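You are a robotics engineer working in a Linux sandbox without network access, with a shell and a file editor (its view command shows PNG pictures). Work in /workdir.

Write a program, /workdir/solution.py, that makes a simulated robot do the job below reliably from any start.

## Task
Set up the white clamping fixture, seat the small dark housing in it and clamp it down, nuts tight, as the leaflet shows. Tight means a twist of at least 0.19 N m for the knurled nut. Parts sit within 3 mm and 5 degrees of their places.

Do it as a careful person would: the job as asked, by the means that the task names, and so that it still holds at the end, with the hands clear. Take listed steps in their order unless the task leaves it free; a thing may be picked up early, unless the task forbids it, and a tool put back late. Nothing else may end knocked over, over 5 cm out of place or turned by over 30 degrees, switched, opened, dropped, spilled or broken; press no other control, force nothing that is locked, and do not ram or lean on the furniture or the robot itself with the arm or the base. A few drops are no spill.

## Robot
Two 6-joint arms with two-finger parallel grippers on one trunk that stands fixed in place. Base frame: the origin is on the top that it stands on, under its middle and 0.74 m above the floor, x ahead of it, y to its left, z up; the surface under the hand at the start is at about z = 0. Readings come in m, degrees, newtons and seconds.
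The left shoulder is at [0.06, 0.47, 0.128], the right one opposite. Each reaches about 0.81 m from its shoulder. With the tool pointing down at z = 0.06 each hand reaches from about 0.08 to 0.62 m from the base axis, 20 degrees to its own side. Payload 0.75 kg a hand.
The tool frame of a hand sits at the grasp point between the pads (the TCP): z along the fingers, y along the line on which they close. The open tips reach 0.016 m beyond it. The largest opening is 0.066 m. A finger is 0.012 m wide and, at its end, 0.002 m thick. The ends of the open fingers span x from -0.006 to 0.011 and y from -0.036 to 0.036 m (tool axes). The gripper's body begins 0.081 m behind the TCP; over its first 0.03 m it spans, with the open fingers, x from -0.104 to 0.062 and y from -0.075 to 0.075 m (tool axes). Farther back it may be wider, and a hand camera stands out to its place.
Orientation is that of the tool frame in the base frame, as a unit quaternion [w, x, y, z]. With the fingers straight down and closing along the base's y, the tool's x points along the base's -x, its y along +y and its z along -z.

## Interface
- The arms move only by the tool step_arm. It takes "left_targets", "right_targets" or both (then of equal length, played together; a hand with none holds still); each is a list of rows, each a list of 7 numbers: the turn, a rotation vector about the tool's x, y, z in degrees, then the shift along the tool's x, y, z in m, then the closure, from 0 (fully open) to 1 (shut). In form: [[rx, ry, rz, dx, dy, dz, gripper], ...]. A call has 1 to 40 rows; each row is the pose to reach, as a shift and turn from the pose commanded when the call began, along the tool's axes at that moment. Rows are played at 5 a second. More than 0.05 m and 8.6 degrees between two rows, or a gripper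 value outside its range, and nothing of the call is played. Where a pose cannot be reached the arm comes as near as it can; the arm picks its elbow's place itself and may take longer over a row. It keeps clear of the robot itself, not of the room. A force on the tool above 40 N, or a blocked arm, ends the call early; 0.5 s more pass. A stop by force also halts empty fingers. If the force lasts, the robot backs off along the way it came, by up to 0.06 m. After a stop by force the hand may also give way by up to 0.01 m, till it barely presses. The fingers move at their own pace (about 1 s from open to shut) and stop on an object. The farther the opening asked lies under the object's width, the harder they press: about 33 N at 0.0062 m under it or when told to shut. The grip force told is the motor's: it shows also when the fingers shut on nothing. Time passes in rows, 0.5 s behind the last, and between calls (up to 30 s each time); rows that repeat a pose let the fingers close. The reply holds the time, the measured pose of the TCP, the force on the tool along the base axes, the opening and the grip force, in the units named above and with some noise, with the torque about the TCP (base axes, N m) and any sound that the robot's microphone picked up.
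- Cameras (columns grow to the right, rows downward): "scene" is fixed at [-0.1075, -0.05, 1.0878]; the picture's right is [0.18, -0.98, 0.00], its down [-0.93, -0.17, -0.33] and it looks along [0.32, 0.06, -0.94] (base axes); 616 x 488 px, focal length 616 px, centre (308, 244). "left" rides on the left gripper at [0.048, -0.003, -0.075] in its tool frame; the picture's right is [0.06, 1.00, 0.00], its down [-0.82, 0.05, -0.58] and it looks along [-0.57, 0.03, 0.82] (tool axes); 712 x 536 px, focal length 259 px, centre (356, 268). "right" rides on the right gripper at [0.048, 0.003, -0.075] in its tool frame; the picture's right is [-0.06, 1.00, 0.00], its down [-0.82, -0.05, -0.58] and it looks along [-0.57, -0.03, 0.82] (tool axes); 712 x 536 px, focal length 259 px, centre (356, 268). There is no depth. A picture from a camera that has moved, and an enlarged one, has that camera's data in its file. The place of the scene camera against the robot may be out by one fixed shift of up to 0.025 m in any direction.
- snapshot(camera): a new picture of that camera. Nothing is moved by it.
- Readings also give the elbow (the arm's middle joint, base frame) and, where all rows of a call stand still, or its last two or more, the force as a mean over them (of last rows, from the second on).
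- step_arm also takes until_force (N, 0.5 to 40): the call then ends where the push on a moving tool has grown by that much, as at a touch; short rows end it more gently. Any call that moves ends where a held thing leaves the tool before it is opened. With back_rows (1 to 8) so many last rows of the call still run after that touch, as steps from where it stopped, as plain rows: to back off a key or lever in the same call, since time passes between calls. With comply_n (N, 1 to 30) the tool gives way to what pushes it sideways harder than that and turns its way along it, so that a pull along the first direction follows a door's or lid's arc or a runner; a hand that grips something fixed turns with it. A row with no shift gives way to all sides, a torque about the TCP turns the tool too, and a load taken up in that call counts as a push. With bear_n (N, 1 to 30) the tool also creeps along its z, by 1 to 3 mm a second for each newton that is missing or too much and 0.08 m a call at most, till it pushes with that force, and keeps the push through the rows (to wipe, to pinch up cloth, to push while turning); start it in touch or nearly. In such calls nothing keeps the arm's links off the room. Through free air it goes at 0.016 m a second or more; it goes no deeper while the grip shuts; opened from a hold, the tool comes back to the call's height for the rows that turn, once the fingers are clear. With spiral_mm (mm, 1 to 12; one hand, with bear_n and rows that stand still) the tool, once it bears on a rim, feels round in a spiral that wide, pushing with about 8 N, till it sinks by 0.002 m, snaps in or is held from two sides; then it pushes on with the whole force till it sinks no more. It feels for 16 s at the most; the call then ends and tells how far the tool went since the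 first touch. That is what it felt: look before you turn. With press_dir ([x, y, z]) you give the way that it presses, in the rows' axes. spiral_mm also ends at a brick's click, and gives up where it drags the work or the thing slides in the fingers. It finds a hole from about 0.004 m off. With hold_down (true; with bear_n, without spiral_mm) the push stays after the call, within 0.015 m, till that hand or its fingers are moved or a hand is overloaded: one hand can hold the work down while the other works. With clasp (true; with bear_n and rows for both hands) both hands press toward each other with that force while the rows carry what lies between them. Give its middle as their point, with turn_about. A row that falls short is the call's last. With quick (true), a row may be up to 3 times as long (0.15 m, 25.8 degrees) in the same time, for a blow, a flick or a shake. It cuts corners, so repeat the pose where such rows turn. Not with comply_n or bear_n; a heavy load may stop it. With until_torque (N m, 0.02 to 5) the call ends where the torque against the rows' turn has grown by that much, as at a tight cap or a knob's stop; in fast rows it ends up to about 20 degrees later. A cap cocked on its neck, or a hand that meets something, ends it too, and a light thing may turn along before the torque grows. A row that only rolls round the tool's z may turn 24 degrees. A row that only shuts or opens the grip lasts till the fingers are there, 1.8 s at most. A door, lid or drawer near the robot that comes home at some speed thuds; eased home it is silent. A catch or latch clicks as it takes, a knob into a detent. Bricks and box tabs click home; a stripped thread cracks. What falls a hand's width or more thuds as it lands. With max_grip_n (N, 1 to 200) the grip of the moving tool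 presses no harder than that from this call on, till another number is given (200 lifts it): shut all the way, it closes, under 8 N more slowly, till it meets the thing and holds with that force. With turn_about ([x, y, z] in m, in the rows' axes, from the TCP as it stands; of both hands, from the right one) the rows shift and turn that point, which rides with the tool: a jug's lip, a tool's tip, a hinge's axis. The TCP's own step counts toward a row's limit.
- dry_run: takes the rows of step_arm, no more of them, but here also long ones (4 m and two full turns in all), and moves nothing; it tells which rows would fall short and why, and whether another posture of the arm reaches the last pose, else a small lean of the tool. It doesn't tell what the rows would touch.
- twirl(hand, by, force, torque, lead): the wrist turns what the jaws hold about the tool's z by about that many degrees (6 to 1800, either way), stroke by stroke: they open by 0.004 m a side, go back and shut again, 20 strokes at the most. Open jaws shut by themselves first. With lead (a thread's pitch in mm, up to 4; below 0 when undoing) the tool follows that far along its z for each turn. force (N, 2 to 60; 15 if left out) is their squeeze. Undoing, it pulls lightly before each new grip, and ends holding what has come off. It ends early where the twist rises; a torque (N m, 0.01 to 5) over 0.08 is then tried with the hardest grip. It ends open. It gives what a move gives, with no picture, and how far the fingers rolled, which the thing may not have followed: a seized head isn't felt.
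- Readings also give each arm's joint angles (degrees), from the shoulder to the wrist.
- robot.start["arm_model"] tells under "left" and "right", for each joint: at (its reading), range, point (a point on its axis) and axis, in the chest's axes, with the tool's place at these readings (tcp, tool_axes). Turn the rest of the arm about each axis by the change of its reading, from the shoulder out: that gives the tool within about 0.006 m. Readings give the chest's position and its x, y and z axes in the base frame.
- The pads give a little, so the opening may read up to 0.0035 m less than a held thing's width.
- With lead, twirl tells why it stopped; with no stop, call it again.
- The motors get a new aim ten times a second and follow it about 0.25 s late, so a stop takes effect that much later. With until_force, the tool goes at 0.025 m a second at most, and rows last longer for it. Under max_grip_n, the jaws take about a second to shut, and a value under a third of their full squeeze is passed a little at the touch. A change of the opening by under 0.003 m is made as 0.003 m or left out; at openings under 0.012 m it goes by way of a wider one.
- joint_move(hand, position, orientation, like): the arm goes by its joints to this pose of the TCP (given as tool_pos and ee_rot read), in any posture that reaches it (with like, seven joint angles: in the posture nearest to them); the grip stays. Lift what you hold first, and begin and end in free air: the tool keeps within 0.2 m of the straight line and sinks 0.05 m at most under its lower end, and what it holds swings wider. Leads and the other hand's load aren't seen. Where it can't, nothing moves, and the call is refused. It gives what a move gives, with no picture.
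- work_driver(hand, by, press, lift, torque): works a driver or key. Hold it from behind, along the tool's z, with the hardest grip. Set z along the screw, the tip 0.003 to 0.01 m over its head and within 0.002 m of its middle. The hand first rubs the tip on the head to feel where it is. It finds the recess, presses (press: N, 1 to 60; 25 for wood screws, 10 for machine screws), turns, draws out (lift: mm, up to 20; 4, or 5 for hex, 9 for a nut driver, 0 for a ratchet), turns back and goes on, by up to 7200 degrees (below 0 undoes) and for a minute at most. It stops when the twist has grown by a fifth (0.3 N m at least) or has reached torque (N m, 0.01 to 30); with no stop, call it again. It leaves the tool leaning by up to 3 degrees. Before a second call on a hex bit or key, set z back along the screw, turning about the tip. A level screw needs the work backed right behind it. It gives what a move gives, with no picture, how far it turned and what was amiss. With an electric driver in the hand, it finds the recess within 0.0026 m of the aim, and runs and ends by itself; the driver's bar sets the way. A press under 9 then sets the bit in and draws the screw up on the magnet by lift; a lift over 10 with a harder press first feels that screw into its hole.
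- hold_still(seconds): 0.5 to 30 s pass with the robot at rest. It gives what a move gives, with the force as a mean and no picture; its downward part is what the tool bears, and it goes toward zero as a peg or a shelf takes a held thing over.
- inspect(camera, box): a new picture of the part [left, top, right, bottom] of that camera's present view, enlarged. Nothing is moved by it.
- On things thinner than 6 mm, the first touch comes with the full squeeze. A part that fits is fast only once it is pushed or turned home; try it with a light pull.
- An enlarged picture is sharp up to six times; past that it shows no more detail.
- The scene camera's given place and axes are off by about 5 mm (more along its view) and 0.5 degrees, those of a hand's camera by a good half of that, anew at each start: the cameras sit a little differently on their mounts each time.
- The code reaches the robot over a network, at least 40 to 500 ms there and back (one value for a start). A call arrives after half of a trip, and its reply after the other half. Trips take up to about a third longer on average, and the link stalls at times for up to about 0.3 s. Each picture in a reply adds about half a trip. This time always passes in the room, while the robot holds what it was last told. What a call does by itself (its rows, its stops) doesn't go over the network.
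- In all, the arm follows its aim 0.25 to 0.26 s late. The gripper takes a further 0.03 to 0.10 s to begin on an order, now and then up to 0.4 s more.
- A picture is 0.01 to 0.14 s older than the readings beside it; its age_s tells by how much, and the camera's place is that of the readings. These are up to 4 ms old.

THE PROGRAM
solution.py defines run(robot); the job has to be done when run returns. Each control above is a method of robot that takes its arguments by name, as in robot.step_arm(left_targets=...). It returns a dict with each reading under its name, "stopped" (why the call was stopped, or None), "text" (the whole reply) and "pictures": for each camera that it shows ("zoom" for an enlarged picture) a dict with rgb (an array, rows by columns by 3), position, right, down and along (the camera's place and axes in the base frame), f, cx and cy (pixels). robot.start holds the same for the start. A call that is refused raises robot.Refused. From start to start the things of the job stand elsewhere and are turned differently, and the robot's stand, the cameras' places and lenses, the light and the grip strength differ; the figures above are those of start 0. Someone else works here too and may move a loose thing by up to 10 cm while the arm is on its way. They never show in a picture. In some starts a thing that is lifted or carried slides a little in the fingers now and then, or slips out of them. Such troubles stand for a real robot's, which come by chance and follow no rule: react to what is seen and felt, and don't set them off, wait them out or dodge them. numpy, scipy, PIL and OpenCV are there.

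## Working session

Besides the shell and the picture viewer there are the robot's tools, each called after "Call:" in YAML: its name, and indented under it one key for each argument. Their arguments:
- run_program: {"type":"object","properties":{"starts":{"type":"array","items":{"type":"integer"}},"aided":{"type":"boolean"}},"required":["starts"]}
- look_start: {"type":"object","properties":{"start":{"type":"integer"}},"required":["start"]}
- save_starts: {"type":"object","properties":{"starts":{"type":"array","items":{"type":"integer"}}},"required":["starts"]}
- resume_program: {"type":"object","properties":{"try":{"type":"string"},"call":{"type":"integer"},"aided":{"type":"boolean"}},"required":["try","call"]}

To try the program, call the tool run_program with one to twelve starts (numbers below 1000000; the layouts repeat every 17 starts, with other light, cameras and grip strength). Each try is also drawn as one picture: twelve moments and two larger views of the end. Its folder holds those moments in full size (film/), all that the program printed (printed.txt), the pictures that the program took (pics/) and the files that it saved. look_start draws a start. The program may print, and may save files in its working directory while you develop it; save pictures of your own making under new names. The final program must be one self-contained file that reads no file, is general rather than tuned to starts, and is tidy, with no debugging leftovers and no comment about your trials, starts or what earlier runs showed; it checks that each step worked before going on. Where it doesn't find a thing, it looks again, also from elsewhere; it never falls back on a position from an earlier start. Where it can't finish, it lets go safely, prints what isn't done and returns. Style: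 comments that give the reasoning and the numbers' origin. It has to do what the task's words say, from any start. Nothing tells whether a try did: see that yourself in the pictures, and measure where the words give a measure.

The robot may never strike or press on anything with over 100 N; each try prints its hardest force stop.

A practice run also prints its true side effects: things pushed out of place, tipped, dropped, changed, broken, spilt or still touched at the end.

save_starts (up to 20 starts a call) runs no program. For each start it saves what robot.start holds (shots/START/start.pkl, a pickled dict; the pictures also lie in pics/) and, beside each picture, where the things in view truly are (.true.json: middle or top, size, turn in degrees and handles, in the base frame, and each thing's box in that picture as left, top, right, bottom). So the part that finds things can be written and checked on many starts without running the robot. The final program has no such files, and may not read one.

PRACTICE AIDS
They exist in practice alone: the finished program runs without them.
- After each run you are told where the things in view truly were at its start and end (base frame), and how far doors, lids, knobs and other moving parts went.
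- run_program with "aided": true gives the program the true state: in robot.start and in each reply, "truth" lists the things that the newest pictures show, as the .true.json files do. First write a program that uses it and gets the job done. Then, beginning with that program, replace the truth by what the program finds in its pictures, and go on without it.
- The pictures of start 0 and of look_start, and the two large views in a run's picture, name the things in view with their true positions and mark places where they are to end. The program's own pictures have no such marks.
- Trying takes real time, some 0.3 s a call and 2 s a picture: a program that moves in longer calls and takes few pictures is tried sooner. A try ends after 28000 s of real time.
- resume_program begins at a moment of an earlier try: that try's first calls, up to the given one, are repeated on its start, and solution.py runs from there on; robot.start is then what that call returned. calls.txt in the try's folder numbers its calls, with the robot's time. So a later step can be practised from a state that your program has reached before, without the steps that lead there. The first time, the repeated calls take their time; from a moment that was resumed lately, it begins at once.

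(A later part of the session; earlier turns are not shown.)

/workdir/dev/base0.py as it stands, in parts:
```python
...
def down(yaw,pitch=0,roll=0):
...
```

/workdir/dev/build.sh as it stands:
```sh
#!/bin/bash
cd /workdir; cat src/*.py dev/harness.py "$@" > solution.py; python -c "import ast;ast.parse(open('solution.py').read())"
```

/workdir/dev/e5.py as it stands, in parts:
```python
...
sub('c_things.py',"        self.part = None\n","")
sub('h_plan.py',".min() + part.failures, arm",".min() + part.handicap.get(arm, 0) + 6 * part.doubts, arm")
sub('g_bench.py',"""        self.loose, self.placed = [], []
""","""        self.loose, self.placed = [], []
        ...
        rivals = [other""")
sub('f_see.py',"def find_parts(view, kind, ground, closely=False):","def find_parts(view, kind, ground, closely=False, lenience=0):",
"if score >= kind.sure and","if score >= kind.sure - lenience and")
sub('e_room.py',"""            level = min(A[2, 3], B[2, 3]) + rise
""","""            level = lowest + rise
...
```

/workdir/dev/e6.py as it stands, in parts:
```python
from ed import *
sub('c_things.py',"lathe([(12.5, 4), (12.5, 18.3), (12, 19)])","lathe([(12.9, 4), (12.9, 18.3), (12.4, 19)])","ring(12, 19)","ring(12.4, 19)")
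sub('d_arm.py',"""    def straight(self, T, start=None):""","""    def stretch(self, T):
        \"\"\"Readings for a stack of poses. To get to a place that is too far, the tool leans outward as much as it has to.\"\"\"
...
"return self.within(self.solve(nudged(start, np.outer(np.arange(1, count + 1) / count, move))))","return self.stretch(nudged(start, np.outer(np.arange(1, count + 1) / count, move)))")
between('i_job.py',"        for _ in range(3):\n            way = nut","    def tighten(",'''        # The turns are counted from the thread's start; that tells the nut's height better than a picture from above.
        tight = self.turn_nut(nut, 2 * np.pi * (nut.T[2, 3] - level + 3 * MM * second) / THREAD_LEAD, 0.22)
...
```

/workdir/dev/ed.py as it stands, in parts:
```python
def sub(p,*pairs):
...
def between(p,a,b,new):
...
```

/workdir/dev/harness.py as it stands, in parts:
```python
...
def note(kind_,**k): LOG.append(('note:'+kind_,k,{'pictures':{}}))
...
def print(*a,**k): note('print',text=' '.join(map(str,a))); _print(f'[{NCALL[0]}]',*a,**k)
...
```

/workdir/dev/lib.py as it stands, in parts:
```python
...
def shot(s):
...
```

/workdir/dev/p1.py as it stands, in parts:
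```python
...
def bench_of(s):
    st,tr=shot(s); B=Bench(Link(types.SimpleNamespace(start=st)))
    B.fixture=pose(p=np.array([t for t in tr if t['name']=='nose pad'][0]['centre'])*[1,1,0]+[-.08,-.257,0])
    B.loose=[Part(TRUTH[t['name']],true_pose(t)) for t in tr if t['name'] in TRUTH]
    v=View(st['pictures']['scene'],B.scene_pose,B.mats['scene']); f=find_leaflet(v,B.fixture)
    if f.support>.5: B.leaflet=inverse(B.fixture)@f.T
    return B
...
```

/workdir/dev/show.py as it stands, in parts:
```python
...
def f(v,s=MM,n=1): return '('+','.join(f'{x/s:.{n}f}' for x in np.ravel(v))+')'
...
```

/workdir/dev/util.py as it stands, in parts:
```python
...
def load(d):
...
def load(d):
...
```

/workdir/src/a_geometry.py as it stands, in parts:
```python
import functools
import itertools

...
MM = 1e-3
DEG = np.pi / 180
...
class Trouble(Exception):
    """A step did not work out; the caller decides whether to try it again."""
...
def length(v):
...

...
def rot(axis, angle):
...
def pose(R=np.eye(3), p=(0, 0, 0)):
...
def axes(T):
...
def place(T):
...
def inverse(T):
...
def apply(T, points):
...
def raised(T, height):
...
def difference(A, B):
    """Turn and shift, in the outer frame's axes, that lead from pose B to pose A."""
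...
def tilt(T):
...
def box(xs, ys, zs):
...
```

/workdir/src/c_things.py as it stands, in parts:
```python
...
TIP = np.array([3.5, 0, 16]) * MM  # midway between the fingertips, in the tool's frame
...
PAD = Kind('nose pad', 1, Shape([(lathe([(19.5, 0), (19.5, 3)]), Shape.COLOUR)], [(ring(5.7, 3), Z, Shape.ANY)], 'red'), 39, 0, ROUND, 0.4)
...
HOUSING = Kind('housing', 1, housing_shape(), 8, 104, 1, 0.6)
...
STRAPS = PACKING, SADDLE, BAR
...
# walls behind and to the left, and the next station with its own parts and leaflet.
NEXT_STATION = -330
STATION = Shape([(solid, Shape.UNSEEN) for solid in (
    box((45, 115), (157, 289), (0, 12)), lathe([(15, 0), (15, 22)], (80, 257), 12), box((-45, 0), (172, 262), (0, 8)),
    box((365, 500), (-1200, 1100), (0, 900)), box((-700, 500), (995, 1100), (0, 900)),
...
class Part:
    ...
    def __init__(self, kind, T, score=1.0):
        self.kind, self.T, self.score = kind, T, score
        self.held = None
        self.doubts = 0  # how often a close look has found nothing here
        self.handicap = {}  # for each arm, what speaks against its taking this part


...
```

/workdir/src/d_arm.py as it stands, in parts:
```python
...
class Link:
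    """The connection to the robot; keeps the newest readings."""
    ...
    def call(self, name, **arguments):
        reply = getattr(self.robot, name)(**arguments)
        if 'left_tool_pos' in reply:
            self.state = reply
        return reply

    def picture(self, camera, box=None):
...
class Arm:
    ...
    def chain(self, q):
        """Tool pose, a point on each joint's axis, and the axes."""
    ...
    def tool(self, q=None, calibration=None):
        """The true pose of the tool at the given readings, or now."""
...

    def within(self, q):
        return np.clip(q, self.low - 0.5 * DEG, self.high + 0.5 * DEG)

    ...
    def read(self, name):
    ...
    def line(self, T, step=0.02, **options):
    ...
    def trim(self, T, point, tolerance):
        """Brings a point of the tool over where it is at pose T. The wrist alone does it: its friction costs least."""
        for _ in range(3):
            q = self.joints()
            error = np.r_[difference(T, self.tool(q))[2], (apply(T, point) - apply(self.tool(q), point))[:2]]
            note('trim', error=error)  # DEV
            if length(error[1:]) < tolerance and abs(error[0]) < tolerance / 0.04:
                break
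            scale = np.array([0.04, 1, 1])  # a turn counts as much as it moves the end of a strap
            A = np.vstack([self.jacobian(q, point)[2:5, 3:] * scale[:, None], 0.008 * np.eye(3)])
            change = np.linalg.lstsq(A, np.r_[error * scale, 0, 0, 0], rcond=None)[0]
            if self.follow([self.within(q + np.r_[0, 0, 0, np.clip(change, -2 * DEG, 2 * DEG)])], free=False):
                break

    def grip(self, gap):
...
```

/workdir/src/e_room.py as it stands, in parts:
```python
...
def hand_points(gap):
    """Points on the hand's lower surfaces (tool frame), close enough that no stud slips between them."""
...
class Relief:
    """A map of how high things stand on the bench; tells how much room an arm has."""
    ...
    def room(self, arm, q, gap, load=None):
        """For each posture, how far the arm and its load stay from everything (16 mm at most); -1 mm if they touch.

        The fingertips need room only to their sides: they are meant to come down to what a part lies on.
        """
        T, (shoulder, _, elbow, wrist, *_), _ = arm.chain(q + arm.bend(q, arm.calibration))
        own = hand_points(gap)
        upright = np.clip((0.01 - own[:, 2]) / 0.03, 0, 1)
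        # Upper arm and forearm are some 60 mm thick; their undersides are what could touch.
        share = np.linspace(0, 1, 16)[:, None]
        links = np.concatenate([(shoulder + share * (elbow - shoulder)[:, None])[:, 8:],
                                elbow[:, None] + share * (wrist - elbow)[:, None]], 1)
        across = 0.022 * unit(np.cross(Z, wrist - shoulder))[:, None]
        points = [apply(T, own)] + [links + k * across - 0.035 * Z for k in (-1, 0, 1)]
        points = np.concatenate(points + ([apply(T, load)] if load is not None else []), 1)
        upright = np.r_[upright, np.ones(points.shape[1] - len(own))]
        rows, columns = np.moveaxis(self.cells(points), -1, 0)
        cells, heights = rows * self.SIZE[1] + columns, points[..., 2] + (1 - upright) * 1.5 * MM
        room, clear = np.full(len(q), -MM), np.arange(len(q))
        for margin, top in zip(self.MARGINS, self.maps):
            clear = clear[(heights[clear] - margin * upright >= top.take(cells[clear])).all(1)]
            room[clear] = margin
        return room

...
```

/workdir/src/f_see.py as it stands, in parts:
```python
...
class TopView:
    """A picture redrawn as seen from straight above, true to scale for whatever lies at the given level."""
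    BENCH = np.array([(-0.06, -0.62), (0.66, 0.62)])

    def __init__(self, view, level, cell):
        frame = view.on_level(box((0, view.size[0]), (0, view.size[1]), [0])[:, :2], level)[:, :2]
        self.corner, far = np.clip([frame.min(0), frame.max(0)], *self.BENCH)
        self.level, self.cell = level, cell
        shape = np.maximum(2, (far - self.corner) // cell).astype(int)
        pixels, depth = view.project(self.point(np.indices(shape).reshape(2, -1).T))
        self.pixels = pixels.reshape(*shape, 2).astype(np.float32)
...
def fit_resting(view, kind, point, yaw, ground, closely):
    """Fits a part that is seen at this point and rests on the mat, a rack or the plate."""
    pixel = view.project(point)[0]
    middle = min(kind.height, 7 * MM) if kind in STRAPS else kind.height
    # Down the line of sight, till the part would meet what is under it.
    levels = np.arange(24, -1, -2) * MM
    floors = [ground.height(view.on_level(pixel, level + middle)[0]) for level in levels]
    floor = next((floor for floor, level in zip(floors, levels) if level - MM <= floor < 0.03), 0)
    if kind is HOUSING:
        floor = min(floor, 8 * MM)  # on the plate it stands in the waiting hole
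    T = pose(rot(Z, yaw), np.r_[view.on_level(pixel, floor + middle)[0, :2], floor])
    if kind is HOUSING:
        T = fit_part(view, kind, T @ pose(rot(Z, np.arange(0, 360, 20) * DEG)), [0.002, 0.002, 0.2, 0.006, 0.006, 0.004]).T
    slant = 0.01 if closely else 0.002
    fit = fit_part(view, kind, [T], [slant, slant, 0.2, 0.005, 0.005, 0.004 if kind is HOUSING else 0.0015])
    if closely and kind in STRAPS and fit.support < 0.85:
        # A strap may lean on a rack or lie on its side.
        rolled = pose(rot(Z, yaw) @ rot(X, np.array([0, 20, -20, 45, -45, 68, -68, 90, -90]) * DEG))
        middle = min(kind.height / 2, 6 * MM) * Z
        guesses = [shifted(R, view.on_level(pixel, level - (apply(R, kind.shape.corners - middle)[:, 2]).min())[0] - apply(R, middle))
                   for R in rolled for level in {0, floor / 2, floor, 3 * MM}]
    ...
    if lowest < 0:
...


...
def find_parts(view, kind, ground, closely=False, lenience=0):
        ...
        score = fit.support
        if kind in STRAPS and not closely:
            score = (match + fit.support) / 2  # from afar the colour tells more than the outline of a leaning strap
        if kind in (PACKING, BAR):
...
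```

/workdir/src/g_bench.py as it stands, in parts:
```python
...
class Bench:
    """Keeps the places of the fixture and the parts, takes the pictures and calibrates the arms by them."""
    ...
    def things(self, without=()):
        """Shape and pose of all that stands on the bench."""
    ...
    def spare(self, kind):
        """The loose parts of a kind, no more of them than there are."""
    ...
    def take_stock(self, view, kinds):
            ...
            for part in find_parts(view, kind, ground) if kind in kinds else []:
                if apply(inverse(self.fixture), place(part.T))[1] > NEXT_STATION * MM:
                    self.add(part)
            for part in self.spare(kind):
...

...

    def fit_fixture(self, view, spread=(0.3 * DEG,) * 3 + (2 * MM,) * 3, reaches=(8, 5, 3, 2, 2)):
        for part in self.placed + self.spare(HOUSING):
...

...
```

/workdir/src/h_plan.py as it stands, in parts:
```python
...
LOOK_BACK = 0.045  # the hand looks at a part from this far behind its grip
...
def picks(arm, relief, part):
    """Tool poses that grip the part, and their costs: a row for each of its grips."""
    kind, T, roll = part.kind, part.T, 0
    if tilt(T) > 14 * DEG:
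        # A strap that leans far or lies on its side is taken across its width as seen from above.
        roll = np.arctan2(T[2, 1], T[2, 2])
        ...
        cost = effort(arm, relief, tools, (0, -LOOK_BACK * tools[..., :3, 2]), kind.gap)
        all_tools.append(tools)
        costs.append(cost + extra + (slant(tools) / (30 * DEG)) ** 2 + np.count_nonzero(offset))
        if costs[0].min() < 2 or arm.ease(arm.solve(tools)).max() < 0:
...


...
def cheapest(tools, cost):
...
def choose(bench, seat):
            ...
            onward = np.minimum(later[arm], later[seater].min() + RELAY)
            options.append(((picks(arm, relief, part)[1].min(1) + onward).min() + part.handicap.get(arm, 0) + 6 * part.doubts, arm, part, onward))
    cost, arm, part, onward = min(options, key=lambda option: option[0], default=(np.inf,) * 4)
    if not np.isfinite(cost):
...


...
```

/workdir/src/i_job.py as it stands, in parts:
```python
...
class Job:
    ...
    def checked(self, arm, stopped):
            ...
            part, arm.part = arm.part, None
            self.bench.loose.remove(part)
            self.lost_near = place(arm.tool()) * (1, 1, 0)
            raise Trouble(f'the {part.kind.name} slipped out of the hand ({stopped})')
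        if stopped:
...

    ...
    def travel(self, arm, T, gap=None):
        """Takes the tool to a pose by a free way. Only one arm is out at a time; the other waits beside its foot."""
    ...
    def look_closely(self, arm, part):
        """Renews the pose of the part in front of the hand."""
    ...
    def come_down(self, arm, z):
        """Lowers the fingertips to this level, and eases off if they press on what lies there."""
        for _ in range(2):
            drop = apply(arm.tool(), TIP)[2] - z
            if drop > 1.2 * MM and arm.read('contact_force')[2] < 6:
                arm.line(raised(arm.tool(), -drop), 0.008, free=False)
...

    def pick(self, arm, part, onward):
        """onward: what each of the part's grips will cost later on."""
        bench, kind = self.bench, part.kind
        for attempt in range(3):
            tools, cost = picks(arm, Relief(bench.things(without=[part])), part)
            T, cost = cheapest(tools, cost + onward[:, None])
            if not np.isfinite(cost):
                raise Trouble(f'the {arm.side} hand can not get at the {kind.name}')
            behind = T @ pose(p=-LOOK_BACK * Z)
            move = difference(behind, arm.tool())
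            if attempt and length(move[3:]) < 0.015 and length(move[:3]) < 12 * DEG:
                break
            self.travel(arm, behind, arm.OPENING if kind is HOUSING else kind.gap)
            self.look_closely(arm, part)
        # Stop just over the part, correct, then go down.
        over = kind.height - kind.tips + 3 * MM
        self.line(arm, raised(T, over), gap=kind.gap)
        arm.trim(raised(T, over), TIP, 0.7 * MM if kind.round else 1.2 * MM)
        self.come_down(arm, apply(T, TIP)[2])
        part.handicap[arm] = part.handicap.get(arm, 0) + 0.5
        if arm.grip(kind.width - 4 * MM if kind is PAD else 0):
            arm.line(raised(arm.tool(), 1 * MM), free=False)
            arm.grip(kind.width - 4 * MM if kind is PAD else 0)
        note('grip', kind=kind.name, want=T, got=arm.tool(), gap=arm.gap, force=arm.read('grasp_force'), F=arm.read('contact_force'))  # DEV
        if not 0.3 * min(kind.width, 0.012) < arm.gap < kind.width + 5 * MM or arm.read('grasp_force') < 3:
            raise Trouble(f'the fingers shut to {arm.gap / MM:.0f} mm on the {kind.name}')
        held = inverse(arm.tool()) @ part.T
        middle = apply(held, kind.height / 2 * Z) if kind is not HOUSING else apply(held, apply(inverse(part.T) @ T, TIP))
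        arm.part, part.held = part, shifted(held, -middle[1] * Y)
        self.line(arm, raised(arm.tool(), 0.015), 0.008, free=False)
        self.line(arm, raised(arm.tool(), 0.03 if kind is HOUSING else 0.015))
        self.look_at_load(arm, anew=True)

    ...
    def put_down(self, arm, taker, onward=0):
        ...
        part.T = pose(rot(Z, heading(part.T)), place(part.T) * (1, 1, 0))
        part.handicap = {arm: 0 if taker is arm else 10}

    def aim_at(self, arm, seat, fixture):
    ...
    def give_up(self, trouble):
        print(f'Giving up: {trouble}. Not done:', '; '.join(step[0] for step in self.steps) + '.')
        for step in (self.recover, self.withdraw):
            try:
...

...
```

View /workdir/tmp/a.png

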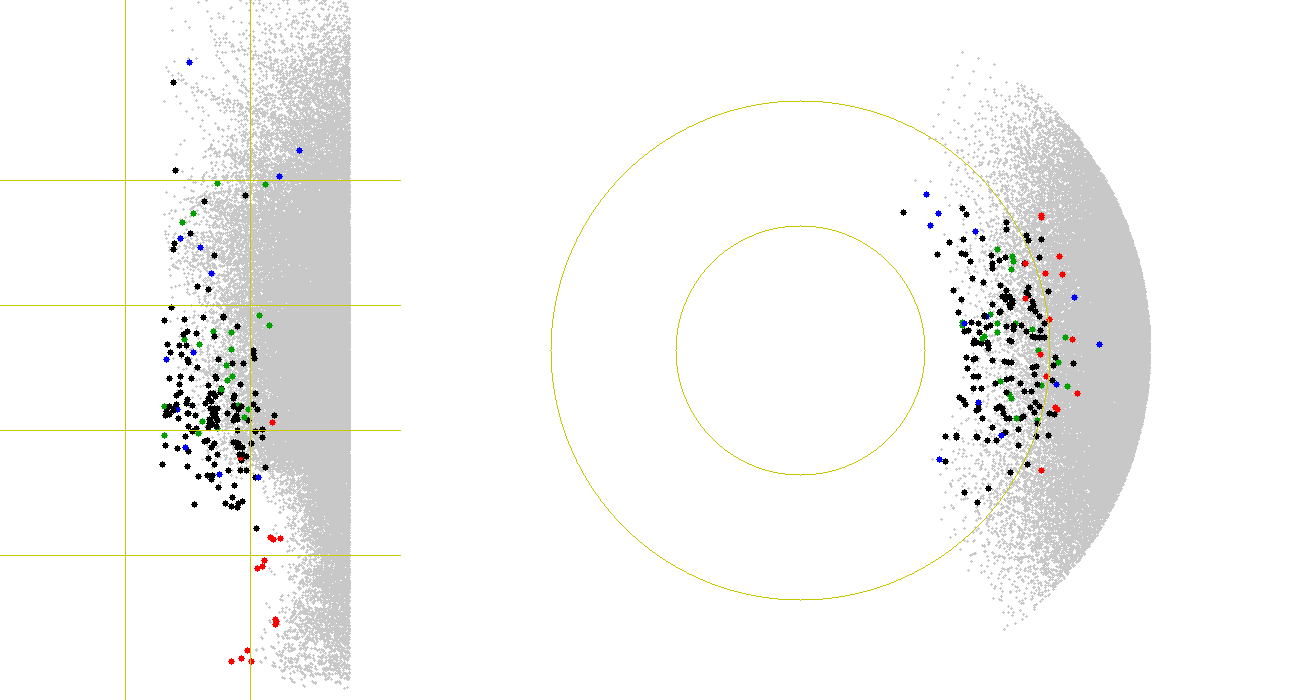

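```bash
cd /workdir/dev; cat > t29.py <<'E'
from lib import *
from scipy.optimize import differential_evolution
S=pickle.load(open('/workdir/tmp/S.pk','rb')); st,tr=shot(1); B=Bench(Link(types.SimpleNamespace(start=st))); arm=B.arms[1]
Q=np.array([q for g,q,y in S if g=='foot']); y=np.array([y for g,q,y in S if g=='foot'])
T=arm.chain(Q)[0]; hp=hand_points(.03)
keep=length((apply(T,hp)-arm.shoulder)[...,:2]).min(1)<.135; y,Q,T=y[keep],Q[keep],T[keep]
for name,h in (('gap30',hp),('gap66',hand_points(.066)),('gap66+rail',np.vstack([hand_points(.066),box((-.02,.033),(-.076,.076),(-.06,))]))):
    P=apply(T,h)-arm.shoulder*[1,1,0]; r=length(P[...,:2]).astype(np.float32); z=P[...,2].astype(np.float32)
    def d(x):
        return np.minimum(np.maximum(r-x[0],z-x[1]).min(1),np.maximum(r-x[2],z-x[3]).min(1))
    def cost(x): return np.sum(1/(1+np.exp(np.clip(np.where(y,-d(x),d(x))/.002,-30,30))))
    s=differential_evolution(cost,[(.09,.14),(.04,.14),(.04,.11),(.12,.3)],maxiter=15,popsize=8,seed=1,polish=False)
    dd=d(s.x); print(name,s.x,s.fun,'missed',np.sort(dd[(y==1)&(dd>0)]*1e3).round()[-25:],'false',((y==0)&(dd<0)).sum(),np.sort(dd[y==0]*1e3).round()[:10])
    bad=np.argsort(-dd*y)[:8]; print((Q[bad]/DEG).round())
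E
python t29.py
```

```text
gap30 [0.112 0.082 0.04  0.241] 74.3957350737258 missed [ 1.  1.  1.  1.  1.  1.  2.  2.  2.  2.  2.  2.  2.  3.  3.  3.  3.  3.  3.  4.  5.  5.  5.  5. 41.] false 25 [-10.  -8.  -6.  -5.  -3.  -3.  -2.  -2.  -2.  -2.]
[[  73.   -4.  135.    1.   80. -167.]
 [  58.  -24.  151.  -11.   60.   89.]
 [   7.  -25.  154.  -21.   61.  -97.]
 [  41.  -25.  156.   -1.   46.  121.]
 [  13.  -26.  152.    2.   59.   64.]
 [  66.  -24.  161.    6.   29. -146.]
 [  37.  -16.  146.    3.   69.   83.]
 [  24.  -16.  150.   -3.   60.  -37.]]
gap66 [0.102 0.085 0.052 0.123] 82.09155013498511 missed [ 2.  2.  2.  2.  3.  3.  4.  4.  4.  4.  4.  5.  5.  5.  6.  7.  7.  7.  8.  8.  9. 10. 11. 12. 50.] false 23 [-9. -7. -6. -6. -5. -5. -5. -4. -4. -3.]
[[  73.   -4.  135.    1.   80. -167.]
 [   4.  -22.  152.   14.   68.  -28.]
 [ -42.  -33.  147.   10.   80.  -24.]
 [  50.  -16.  154.   16.   39.   76.]
 [  35.  -16.  150.   -2.   63.   19.]
 [  66.   -9.  144.   -5.   76.   15.]
 [  31.   -2.  138.   -9.   85.    3.]
 [  29.   -0.  139.    6.   81. -163.]]
gap66+rail [0.105 0.068 0.073 0.124] 87.36296640683497 missed [ 4.  5.  5.  5.  5.  5.  5.  5.  6.  6.  7.  7.  7.  7.  8.  8.  8.  9. 11. 12. 13. 13. 16. 17. 47.] false 17 [-9. -7. -5. -5. -4. -2. -2. -2. -2. -2.]
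[[  73.   -4.  135.    1.   80. -167.]
 [ -16.  -36.  147.   -3.   76.  -34.]
 [ -35.  -17.  140.    5.   89. -166.]
 [  26.  -25.  160.   35.   39.   98.]
 [  13.  -16.  140.   -5.   90.    9.]
 [  27.  -25.  158.   51.   52.   76.]
 [ -42.  -33.  147.   10.   80.  -24.]
 [   4.  -22.  152.   14.   68.  -28.]]
```

```bash
cd /workdir/dev; cat > t30.py <<'E'
from lib import *
from show import f
from scipy.optimize import differential_evolution
S=pickle.load(open('/workdir/tmp/S.pk','rb')); st,tr=shot(1); B=Bench(Link(types.SimpleNamespace(start=st))); arm=B.arms[1]
Q=np.array([q for g,q,y in S if g=='pole']); y=np.array([y for g,q,y in S if g=='pole'])
T=arm.chain(Q)[0]; hp=hand_points(.03); P=apply(T,hp)
r=length(P[...,:2]); z=P[...,2]
for i in np.flatnonzero(y): j=r[i].argmin(); print(f(P[i,j],n=0),round(r[i,j]*1e3),f(hp[j],n=0),f(Q[i],DEG,0))
def d(x): return np.minimum(np.maximum(r-x[0],z-x[1]).min(1),(np.hypot(P[...,0]+x[3]*z,P[...,1])-x[2]).min(1))
def cost(x): return np.sum(np.where(y,3,1)/(1+np.exp(np.clip(np.where(y,-d(x),d(x))/.002,-30,30))))
s=differential_evolution(cost,[(.03,.09),(.01,.14),(.02,.08),(0,.4)],maxiter=15,popsize=8,seed=1,polish=False)
dd=d(s.x); print(s.x,s.fun,np.sort(dd[y==1]*1e3).round(),np.sort(dd[y==0]*1e3).round()[:15])
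E
python t30.py
```

```text
(32,-34,6) 46 (-2,-16,16) (74,24,113,56,55,-126)
(40,-23,46) 47 (8,16,16) (74,30,90,36,77,32)
(30,-24,12) 38 (8,16,16) (73,29,104,51,64,47)
(33,-38,42) 50 (-2,-16,16) (75,16,116,52,52,-131)
(46,23,167) 51 (-110,24,-103) (74,35,90,50,60,-106)
(49,-9,42) 49 (-2,16,16) (72,29,96,51,64,-103)
(36,24,45) 43 (8,-16,16) (75,33,86,46,66,78)
(51,8,43) 52 (-2,-16,16) (75,39,73,33,88,-152)
(46,-20,65) 50 (-20,-43,-46) (75,34,93,38,80,-140)
(37,-8,13) 38 (8,-16,16) (74,30,98,48,59,87)
(41,-18,43) 45 (8,-15,16) (73,28,95,47,66,60)
(37,29,41) 47 (8,-16,16) (75,43,71,45,81,49)
(39,23,14) 45 (10,-18,11) (75,33,95,54,54,66)
[0.052 0.069 0.044 0.391] 15.711904257722646 [-14. -14.  -9.  -7.  -7.  -6.  -5.  -5.  -3.  -2.  -2.  -0.  -0.] [-7. -5. -5. -3. -3. -3. -1. -0.  1.  2.  2.  2.  2.  2.  2.]
```

```bash
cd /workdir/dev; cat > /tmp/e.py <<'E'
from ed import *
sub('d_arm.py','''        reply = getattr(self.robot, name)(**arguments)
''','''        try:
            reply = getattr(self.robot, name)(**arguments)
        except self.robot.Refused as refusal:
            raise Trouble(f'{name} was refused: {refusal}') from None
''',
'''    def within(self, q):''','''    def guarded(self, q, hand):
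        """Whether the robot would refuse these readings because points of the hand come too near the arm's foot or the pole.

        The guard's sizes were mapped with dry_run. It goes by the readings, not by where the hand truly is.
        """
        points = apply(self.chain(q)[0], hand)
        x, y, z = np.moveaxis(points, -1, 0)
        return ((length((points - self.shoulder)[..., :2]) < 0.117) & (z < 0.087)
                | (np.hypot(x, y) < 0.054) & (z < 0.07) | (np.hypot(x + 0.39 * z, y) < 0.046)).any(-1)

    def within(self, q):''')
sub('e_room.py','''        room, clear = np.full(len(q), -MM), np.arange(len(q))
''','''        room, clear = np.full(len(q), -MM), np.flatnonzero(~arm.guarded(q, own[::3]))
''')
sub('f_see.py','BENCH = np.array([(-0.06, -0.62), (0.66, 0.62)])','BENCH = np.array([(-0.12, -0.62), (0.66, 0.62)])',
'''    if closely and kind in STRAPS and fit.support < 0.85:
        # A strap may lean on a rack or lie on its side.
        rolled = pose(rot(Z, yaw) @ rot(X, np.array([0, 20, -20, 45, -45, 68, -68, 90, -90]) * DEG))
''','''    if kind in STRAPS and fit.support < (0.85 if closely else 0.5) or kind is PAD and closely and fit.support < 0.7:
        # It may lean on a rack, and a strap may lie on its side.
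        rolled = pose(rot(Z, np.arange(0, 360, 45) * DEG) @ rot(X, 30 * DEG) if kind is PAD else
                      rot(Z, yaw) @ rot(X, np.array([0, 20, -20, 45, -45, 68, -68, 90, -90]) * DEG))
''',
'''        if kind in STRAPS and not closely:
            score = (match + fit.support) / 2  # from afar the colour tells more than the outline of a leaning strap''',
'''        if kind.shape.colour and not closely:
            score = (match + fit.support) / 2  # from afar the colour tells as much as the outline''')
sub('g_bench.py','''                if apply(inverse(self.fixture), place(part.T))[1] > NEXT_STATION * MM:
''','''                if apply(inverse(self.fixture), place(part.T))[1] > NEXT_STATION * MM and part.T[0, 3] > BENCH_EDGE * MM:
''',
'''    def fit_fixture(''','''    def doubt(self, part):
        """Forgets a find. Should it turn up again in the same place, others are tried first."""
        self.loose.remove(part)
        self.mistaken.append(part)

    def fit_fixture(''')
sub('c_things.py','''NEXT_STATION = -330
''','''NEXT_STATION = -330
BENCH_EDGE = -45  # in the base frame; the mat ends just behind the robot's pole
''',
'''        self.handicap = {}  # for each arm, what speaks against its taking this part
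''','''        self.handed_over_by = None  # the arm that has put it down for the other one
        self.failed_grips = []  # the tool's axes
''')
sub('h_plan.py','''    if tilt(T) > 14 * DEG:
''','''    if kind in STRAPS and tilt(T) > 14 * DEG:
''',
'''        all_tools.append(tools)
''','''        for R in part.failed_grips:
            cost = cost + 1.5 * ((axes(tools) * R).sum((-1, -2)) > 1 + 2 * np.cos(20 * DEG))
        all_tools.append(tools)
''',
'''            options.append(((picks(arm, relief, part)[1].min(1) + onward).min() + part.handicap.get(arm, 0) + 6 * part.doubts, arm, part, onward))
''','''            cost = (picks(arm, relief, part)[1].min(1) + onward).min() + 10 * (arm is part.handed_over_by) + 6 * part.doubts
            options.append((cost, arm, part, onward))
''',
'''    if not np.isfinite(cost):
        raise Trouble(f'no way to bring''','''    if not np.isfinite(cost):
        for part in bench.spare(seat.kind):
            bench.doubt(part)
        raise Trouble(f'no way to bring''')
sub('i_job.py','''            bench.loose.remove(part)
            bench.mistaken.append(part)
''','''            bench.doubt(part)
''',
'''        part.handicap = {arm: 0 if taker is arm else 10}
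''','''        part.handed_over_by, part.failed_grips = None if taker is arm else arm, []
''',
'''        for _ in range(2):
            drop = apply(arm.tool(), TIP)[2] - z
            if drop > 1.2 * MM and arm.read('contact_force')[2] < 6:''','''        for _ in range(3):
            drop = apply(arm.tool(), TIP)[2] - z
            if drop > 1.2 * MM and arm.read('contact_force')[2] < 5:''',
'''            self.travel(arm, behind, arm.OPENING if kind is HOUSING else kind.gap)
            self.look_closely(arm, part)
''','''            self.travel(arm, behind, arm.OPENING if kind is HOUSING else kind.gap)
            self.look_closely(arm, part)
''',
'''        self.come_down(arm, apply(T, TIP)[2])
        part.handicap[arm] = part.handicap.get(arm, 0) + 0.5
''','''        # Heights are known to some 2 mm. For a thin part the tips aim lower, and stop on what it lies on.
        self.come_down(arm, apply(T, TIP)[2] - max(0, 6.5 * MM - min(kind.height, 6 * MM) if kind.tips == 0 else 0))
''')
between('i_job.py','    def pick(self, arm, part, onward):','        held = inverse(arm.tool()) @ part.T','''    def pick(self, arm, part, onward):
        """onward: what each of the part's grips will cost later on."""
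        bench, kind = self.bench, part.kind
        for attempt in range(3):
            tools, cost = picks(arm, Relief(bench.things(without=[part])), part)
            T, cost = cheapest(tools, cost + onward[:, None])
            if not np.isfinite(cost):
                raise Trouble(f'the {arm.side} hand can not get at the {kind.name}')
            behind = T @ pose(p=-LOOK_BACK * Z)
            move = difference(behind, arm.tool())
            if attempt and length(move[3:]) < 0.015 and length(move[:3]) < 12 * DEG:
                break
            part.failed_grips.append(axes(T))  # till it has worked
            self.travel(arm, behind, arm.OPENING if kind is HOUSING else kind.gap)
            part.failed_grips.pop()
            self.look_closely(arm, part)
        part.failed_grips.append(axes(T))
        # Stop just over the part, correct, then go down.
        over = kind.height - kind.tips + 3 * MM
        self.line(arm, raised(T, over), gap=kind.gap)
        arm.trim(raised(T, over), TIP, 0.7 * MM if kind.round else 1.2 * MM)
        # Heights are known to some 2 mm only. So for a thin part the tips aim lower, and stop on what it lies on.
        self.come_down(arm, apply(T, TIP)[2] - max(0, 6.5 * MM - (kind.height - kind.tips)))
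        if arm.grip(kind.width - 4 * MM if kind is PAD else 0):
            arm.line(raised(arm.tool(), 1 * MM), free=False)
            arm.grip(kind.width - 4 * MM if kind is PAD else 0)
        note('grip', kind=kind.name, want=T, got=arm.tool(), gap=arm.gap, force=arm.read('grasp_force'), F=arm.read('contact_force'))  # DEV
        if not 0.3 * min(kind.width, 0.012) < arm.gap < kind.width + 5 * MM or arm.read('grasp_force') < 3:
            raise Trouble(f'the fingers shut to {arm.gap / MM:.0f} mm on the {kind.name}')
        part.failed_grips.pop()
''')
sub('i_job.py','''        print(f'Giving up: {trouble}. Not done:', '; '.join(step[0] for step in self.steps) + '.')
''','''        left = collections.Counter(step[0] for step in self.steps)
        print(f'Giving up: {trouble}. Not done:', '; '.join(what + f' ({n} times)' * (n > 1) for what, n in left.items()) + '.')
''')
sub('a_geometry.py','import functools\n','import collections\nimport functools\n')
E
python /tmp/e.py; grep -n handicap ../src/*.py; sed -i "s/st,tr=shot(s); B=Bench(Link(types.SimpleNamespace(start=st)))/st,tr=shot(s); B=Bench(Link(types.SimpleNamespace(start=st)))/" p1.py; (python p1.py 0 1 2 3 4 5 6 7 8 > /tmp/p1a.txt & python p1.py 9 10 11 12 13 14 15 16 > /tmp/p1b.txt; wait); cat /tmp/p1a.txt /tmp/p1b.txt | sed 's/ s[0-9]*\/[0-9]*//g'
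```

```text
../src/c_things.py:132:        self.handicap = {}  # for each arm, what speaks against its taking this part
../src/h_plan.py:116:            options.append(((picks(arm, relief, part)[1].min(1) + onward).min() + part.handicap.get(arm, 0) + 6 * part.doubts, arm, part, onward))
../src/i_job.py:192:        part.handicap[arm] = part.handicap.get(arm, 0) + 0.5
../src/i_job.py:225:        part.handicap = {arm: 0 if taker is arm else 10}
0 [ 0.32  -0.162] 16 cup:l3.3/infR[0.21 0.06]0.9 pad:l3.1/infR[0.21 0.06]0.8 piece:r0.6/0.3 piece:r2.7/4.0R[ 0.49 -0.26]0.3 saddle:l2.9/infR[0.22 0.07]0.5 saddle:l4.6/infR[0.22 0.07]0.5 housing:r0.5/0.3 bar:r0.1/0.1 bar:r1.0/1.3 washer:r0.2/0.1 washer:r2.3/1.1 washer:l2.6/infR[0.23 0.05]0.2 washer:r4.4/4.3R[ 0.15 -0.25]0.1 nut:r0.2/0.1 nut:r0.4/0.1 nut:l4.1/infR[0.22 0.03]0.2 nut:none(0.1) r0 r0 r0 r0
1 [ 0.27  -0.162] 16 cup:l3.6/infR[0.19 0.13]2.2 pad:r1.8/1.4 piece:r0.5/0.3 piece:r0.7/2.4 saddle:l2.8/infR[0.24 0.22]6.6 saddle:l8.0/infR[0.21 0.21]6.1 MOVE clamp bar 0.7 to [ 0.46 -0.34] housing:r0.5/0.3 bar:r0.1/0.1 bar:r6.1/9.5R[ 0.13 -0.3 ]0.2 washer:r0.4/0.2 washer:r1.2/0.4 washer:r1.7/1.1 washer:l3.5/infR[0.22 0.15]1.9 nut:r0.7/0.1 nut:l1.7/1.3 nut:r6.2/6.1R[ 0.4  -0.35]0.1 nut:none(0.1) r0 r0 r0 r0
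2 [ 0.37  -0.162] 16 cup:r0.9/0.8 pad:l3.2/infR[0.26 0.02]0.7 piece:r2.5/0.3 piece:l2.8/infR[0.26 0.02]0.4 saddle:l2.9/infR[0.26 0.04]0.3 saddle:l4.4/infR[0.24 0.04]0.4 housing:r0.5/0.3 bar:r0.2/0.1 bar:r0.3/0.1 washer:r0.1/0.1 washer:l2.7/infR[0.26 0.05]0.1 washer:l2.8/infR[0.27 0.03]0.1 washer:r4.2/4.3R[ 0.19 -0.15]0.2 nut:r0.4/0.1 nut:r1.1/0.6 nut:l2.6/infR[0.26 0.05]0.1 nut:none(0.1) r0 r0 r0 r0
3 [ 0.37  -0.062] 13 cup:l1.9/1.6 pad:l1.2/1.0 piece:l1.6/1.4 piece:l3.2/infR[0.24 0.07]0.4 saddle:l1.5/1.3 saddle:l3.3/infR[0.24 0.06]0.4 housing:r0.4/0.3 bar:l1.3/1.1 bar:r0.4/0.1 washer:l0.9/0.7 washer:l0.3/0.3 washer:l2.6/infR[0.23 0.05]0.2 washer:l3.7/infR[0.23 0.05]0.2 nut:r1.9/1.5 nut:r0.9/0.7 nut:r0.1/0.1 nut:none(0.1) l6 l1 r0 r0
4 [ 0.37  -0.112] 17 cup:r1.3/1.1 pad:l3.2/infR[0.23 0.08]0.8 piece:r2.3/infR[ 0.22 -0.07]0.6 piece:l2.8/infR[0.23 0.08]0.6 saddle:r1.4/3.1 saddle:l3.0/infR[0.23 0.08]0.6 housing:r0.5/0.3 bar:r0.6/0.4 bar:r1.0/1.1 washer:r0.6/0.5 washer:r1.0/0.7 washer:l2.7/infR[0.24 0.06]0.2 washer:l3.0/infR[0.26 0.06]0.2 nut:r2.5/0.7 nut:l1.5/1.2 nut:l3.6/infR[0.24 0.04]0.1 nut:none(0.1) r4 r0 r0 r0
5 [ 0.37  -0.112] 16 cup:l3.5/infR[0.22 0.19]5.4 pad:l3.1/infR[0.28 0.06]0.8 piece:r1.9/4.2R[ 0.19 -0.16]0.7 piece:l3.3/infR[0.28 0.04]0.5 saddle:l3.1/infR[0.28 0.04]0.8 saddle:l3.2/infR[0.22 0.13]1.6 housing:r0.5/0.4 bar:r0.7/0.5 bar:r1.3/1.1 washer:r0.5/0.4 washer:r0.2/0.1 washer:l2.6/infR[0.26 0.06]0.1 washer:l2.6/infR[0.26 0.06]0.1 nut:r1.0/0.6 nut:r0.6/0.1 nut:r2.4/0.6 nut:none(0.1) r4 r0 r0 r0
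6 [ 0.32  -0.112] 18 cup:l2.6/2.2 pad:l2.3/1.9 piece:r1.7/4.2R[ 0.49 -0.35]0.4 piece:r5.7/infR[ 0.49 -0.35]0.4 saddle:l2.9/infR[0.24 0.08]0.6 saddle:r3.4/infR[ 0.49 -0.35]0.4 housing:r0.5/0.4 bar:r0.8/0.6 bar:r1.3/1.3 washer:r0.6/0.3 washer:r0.6/0.2 washer:l2.9/infR[0.23 0.06]0.3 washer:l4.9/infR[0.23 0.06]0.3 nut:r0.1/0.1 nut:l0.7/0.6 nut:r1.5/0.6 nut:none(0.1) r0 r0 r0 r0
7 [ 0.37  -0.062] 11 cup:l2.5/1.6 pad:l1.2/1.0 piece:l1.6/1.4 piece:l2.9/infR[0.22 0.03]0.6 saddle:l1.4/1.3 saddle:l3.0/infR[0.23 0.05]0.5 housing:r0.4/0.4 bar:r3.3/2.6 bar:r0.3/0.2 washer:l0.9/0.7 washer:l0.3/0.3 washer:r0.2/0.1 washer:l2.6/infR[0.24 0.08]0.3 nut:r1.8/1.4 nut:r0.8/0.6 nut:r0.9/0.2 nut:none(0.1) l6 l1 r0 r0
8 [ 0.37  -0.162] 14 cup:r1.4/0.8 pad:l3.1/infR[ 0.23 -0.05]0.7 piece:r0.3/0.3 piece:r4.6/6.7R[0.26 0.01]0.4 saddle:l2.8/infR[0.26 0.01]0.3 saddle:l2.9/infR[0.24 0.02]0.4 housing:r0.5/0.3 bar:r0.2/0.1 bar:r0.6/1.1 washer:r0.3/0.2 washer:r0.3/0.3 washer:r0.5/0.2 washer:l2.7/infR[0.26 0.05]0.2 nut:r0.1/0.1 nut:r0.2/0.1 nut:l2.6/infR[0.26 0.05]0.1 nut:none(0.1) r0 r0 r0 r0
9 [ 0.37  -0.162] 15 cup:r2.5/1.5 pad:l3.1/infR[0.22 0.01]0.7 piece:r0.4/0.3 piece:r0.8/4.0R[0.27 0.04]0.3 saddle:r2.4/infR[0.26 0.02]0.3 saddle:r4.0/1.5 housing:r0.5/0.3 bar:r0.2/0.1 bar:r0.2/0.1 washer:r0.4/0.1 washer:r2.2/1.1 washer:l2.6/infR[0.26 0.05]0.1 washer:l3.7/infR[0.25 0.04]0.2 nut:r0.2/0.1 nut:r0.6/0.4 nut:r1.5/1.1 nut:none(0.1) r0 r0 r0 r0
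10 [ 0.37  -0.262] 10 cup:r3.6/2.5 pad:r1.1/0.7 piece:r0.4/0.3 piece:r0.4/0.3 saddle:r0.4/0.3 saddle:r2.1/infR[ 0.26 -0.08]0.3 housing:r0.5/0.3 bar:r0.1/0.1 bar:r0.8/0.4 washer:r0.2/0.1 washer:r0.4/0.2 washer:r0.8/0.7 washer:r1.1/0.7 nut:r0.3/0.1 nut:r0.3/0.2 nut:r2.6/1.1 nut:none(0.1) r0 r0 r0 r0
11 [ 0.37  -0.062] 12 cup:l1.8/1.6 pad:l1.2/1.0 piece:l1.6/1.4 piece:l3.3/infR[ 0.23 -0.01]0.5 saddle:l2.3/1.6 saddle:l5.3/infR[ 0.22 -0.03]0.4 housing:r0.5/0.4 bar:r3.3/2.6 bar:r0.3/0.2 washer:l1.1/0.7 washer:r0.8/0.7 washer:l3.0/infR[ 0.23 -0.01]0.1 washer:l4.2/5.3R[ 0.23 -0.01]0.1 nut:l1.0/0.7 nut:r0.8/0.6 nut:r0.1/0.1 nut:none(0.1) l6 l1 r0 r0
12 [ 0.37  -0.062] 12 cup:l1.8/1.6 pad:l1.2/1.0 piece:l1.7/1.4 piece:l3.0/infR[0.24 0.08]0.5 saddle:l1.4/1.2 saddle:r1.7/4.3R[ 0.22 -0.08]0.4 housing:r0.4/0.4 bar:r3.2/2.6 bar:r0.4/0.2 washer:l0.9/0.7 washer:l0.3/0.2 washer:l2.6/infR[0.23 0.03]0.2 washer:r3.3/2.0 nut:l1.6/1.0 nut:r0.8/0.6 nut:l3.7/infR[0.24 0.08]0.3 nut:none(0.1) l6 l1 r0 r0
13 [0.37  0.038] 12 cup:l1.5/1.2 pad:l1.0/0.8 piece:l0.4/0.3 piece:l3.1/infR[ 0.22 -0.07]0.6 saddle:l0.4/0.4 saddle:l3.1/infR[ 0.24 -0.07]0.6 housing:r1.1/0.9 bar:l0.2/0.1 bar:r0.5/0.4 washer:l0.2/0.2 washer:l0.2/0.1 washer:l2.9/2.0 washer:l1.8/1.1 nut:l0.2/0.1 nut:l0.4/0.1 nut:l2.9/2.1 nut:none(0.1) l0 l0 r3 r0
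14 [ 0.37  -0.062] 14 cup:l1.8/1.6 pad:l1.2/1.0 piece:l1.6/1.4 piece:l2.9/infR[0.23 0.03]0.4 saddle:l1.5/1.2 saddle:l3.3/infR[0.24 0.07]0.4 housing:r0.4/0.3 bar:r3.5/infR[0.24 0.07]1.2 bar:r0.2/0.1 washer:l0.9/0.7 washer:l0.9/0.5 washer:r0.2/0.1 washer:l4.3/5.3R[0.23 0.05]0.2 nut:l1.0/0.7 nut:r1.0/0.8 nut:r0.2/0.1 nut:none(0.1) l6 l1 r0 r0
15 [ 0.37  -0.062] 10 cup:r0.9/0.8 pad:l1.2/1.0 piece:l1.6/1.4 piece:l2.9/infR[0.23 0.01]0.4 saddle:l1.4/1.3 saddle:r0.9/2.5 housing:r0.4/0.3 bar:r3.4/2.7 bar:r0.2/0.2 washer:l0.9/0.7 washer:l0.3/0.3 washer:r0.6/0.4 washer:l3.3/infR[0.23 0.05]0.2 nut:l0.9/0.8 nut:r0.9/0.7 nut:r0.2/0.1 nut:none(0.1) l6 l1 r0 r0
16 [ 0.37  -0.062] 13 cup:l1.8/1.6 pad:l1.2/1.0 piece:l1.9/1.4 piece:l4.5/infR[0.24 0.06]0.5 saddle:l1.4/1.3 saddle:l4.4/infR[0.24 0.06]0.4 housing:r0.4/0.3 bar:l2.8/infR[0.24 0.09]1.1 bar:r0.2/0.2 washer:l0.9/0.7 washer:l0.3/0.3 washer:l2.6/infR[0.24 0.08]0.3 washer:l2.6/infR[0.24 0.08]0.3 nut:l1.1/0.9 nut:r0.8/0.6 nut:l4.1/infR[0.23 0.05]0.2 nut:none(0.1) l6 l1 r0 r0Traceback (most recent call last):
  File "/tmp/e.py", line 1, in <module>
    from ed import *
ModuleNotFoundError: No module named 'ed'
```

```bash
cd /workdir/dev; cp /tmp/e.py e_tmp.py; python e_tmp.py; grep -n handicap ../src/*.py; (python p1.py 1 6 > /tmp/p1a.txt & python p1.py 9 11 > /tmp/p1b.txt; wait); cat /tmp/p1a.txt /tmp/p1b.txt
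```

```text
1 [ 0.27  -0.162] 17 cup:l3.6/inf s13/13R[0.19 0.13]2.2 pad:r1.8/1.4 s18/18 piece:r0.5/0.3 s0/0 piece:r0.7/2.4 s7/7 saddle:l2.8/inf s0/0R[0.24 0.22]6.6 saddle:l8.0/inf s46/46R[0.21 0.21]6.1 MOVE clamp bar 0.7 to [ 0.46 -0.34] housing:r0.5/0.3 s8/8 bar:r0.1/0.1 s0/0 bar:r9.7/inf s42/42R[ 0.41 -0.34]0.1 washer:r0.4/0.2 s6/6 washer:r1.2/0.4 s9/9 washer:r1.7/1.1 s18/18 washer:l3.5/inf s24/24R[0.22 0.15]1.9 nut:r0.7/0.1 s3/3 nut:l1.7/1.3 s18/18 nut:r6.2/6.1 s44/44R[ 0.39 -0.39]0.1 nut:none(0.1) r0 r0 r0 r0
6 [ 0.32  -0.112] 21 cup:l2.6/2.2 s18/18 pad:l2.3/1.9 s18/18 piece:r1.7/4.2 s9/9R[ 0.49 -0.35]0.4 piece:r5.7/inf s19/19R[ 0.49 -0.35]0.4 saddle:l2.9/inf s0/0R[0.24 0.08]0.6 saddle:r3.4/inf s17/17R[ 0.49 -0.35]0.4 housing:r0.5/0.4 s8/8 bar:r1.1/0.8 s13/13 bar:r1.3/1.3 s11/11 washer:r0.6/0.3 s0/0 washer:r0.6/0.2 s6/6 washer:l2.9/inf s13/13R[0.23 0.06]0.3 washer:l4.9/inf s37/37R[0.23 0.06]0.3 nut:r0.1/0.1 s3/3 nut:l0.7/0.6 s9/9 nut:r1.5/0.6 s13/13 nut:none(0.1) r0 r0 r0 r0
9 [ 0.37  -0.162] 17 cup:r2.5/1.5 s18/18 pad:l3.1/inf s0/0R[0.22 0.01]0.7 piece:r0.4/0.3 s0/0 piece:r0.8/4.0 s8/8R[0.27 0.04]0.3 saddle:r2.4/inf s7/7R[0.26 0.02]0.3 saddle:r4.0/1.5 s0/0 housing:r0.5/0.3 s8/8 bar:r0.2/0.1 s0/0 bar:r0.2/0.1 s0/0 washer:r0.4/0.1 s0/0 washer:r2.2/1.1 s18/18 washer:l2.6/inf s0/0R[0.26 0.05]0.1 washer:l3.7/inf s30/30R[0.25 0.04]0.2 nut:r0.2/0.1 s0/0 nut:r1.0/0.6 s13/13 nut:r1.5/1.1 s18/18 nut:none(0.1) r0 r0 r0 r0
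11 [ 0.37  -0.062] 14 cup:l1.8/1.6 s13/13 pad:l1.2/1.0 s13/13 piece:l1.6/1.4 s13/13 piece:l3.3/inf s7/7R[ 0.23 -0.01]0.5 saddle:l2.3/1.6 s18/18 saddle:l5.3/inf s44/44R[ 0.22 -0.03]0.4 housing:r0.5/0.4 s8/8 bar:r3.3/2.6 s24/24 bar:r0.3/0.2 s0/0 washer:l1.1/0.7 s13/13 washer:r0.8/0.7 s13/13 washer:l3.0/inf s18/18R[ 0.23 -0.01]0.1 washer:l4.2/5.3 s37/37R[ 0.23 -0.01]0.1 nut:l1.0/0.7 s13/13 nut:r0.8/0.6 s13/13 nut:r0.1/0.1 s0/0 nut:none(0.1) l6 l1 r0 r0
```

```bash
cd /workdir/dev; ./build.sh
```

```text
(no output)
```

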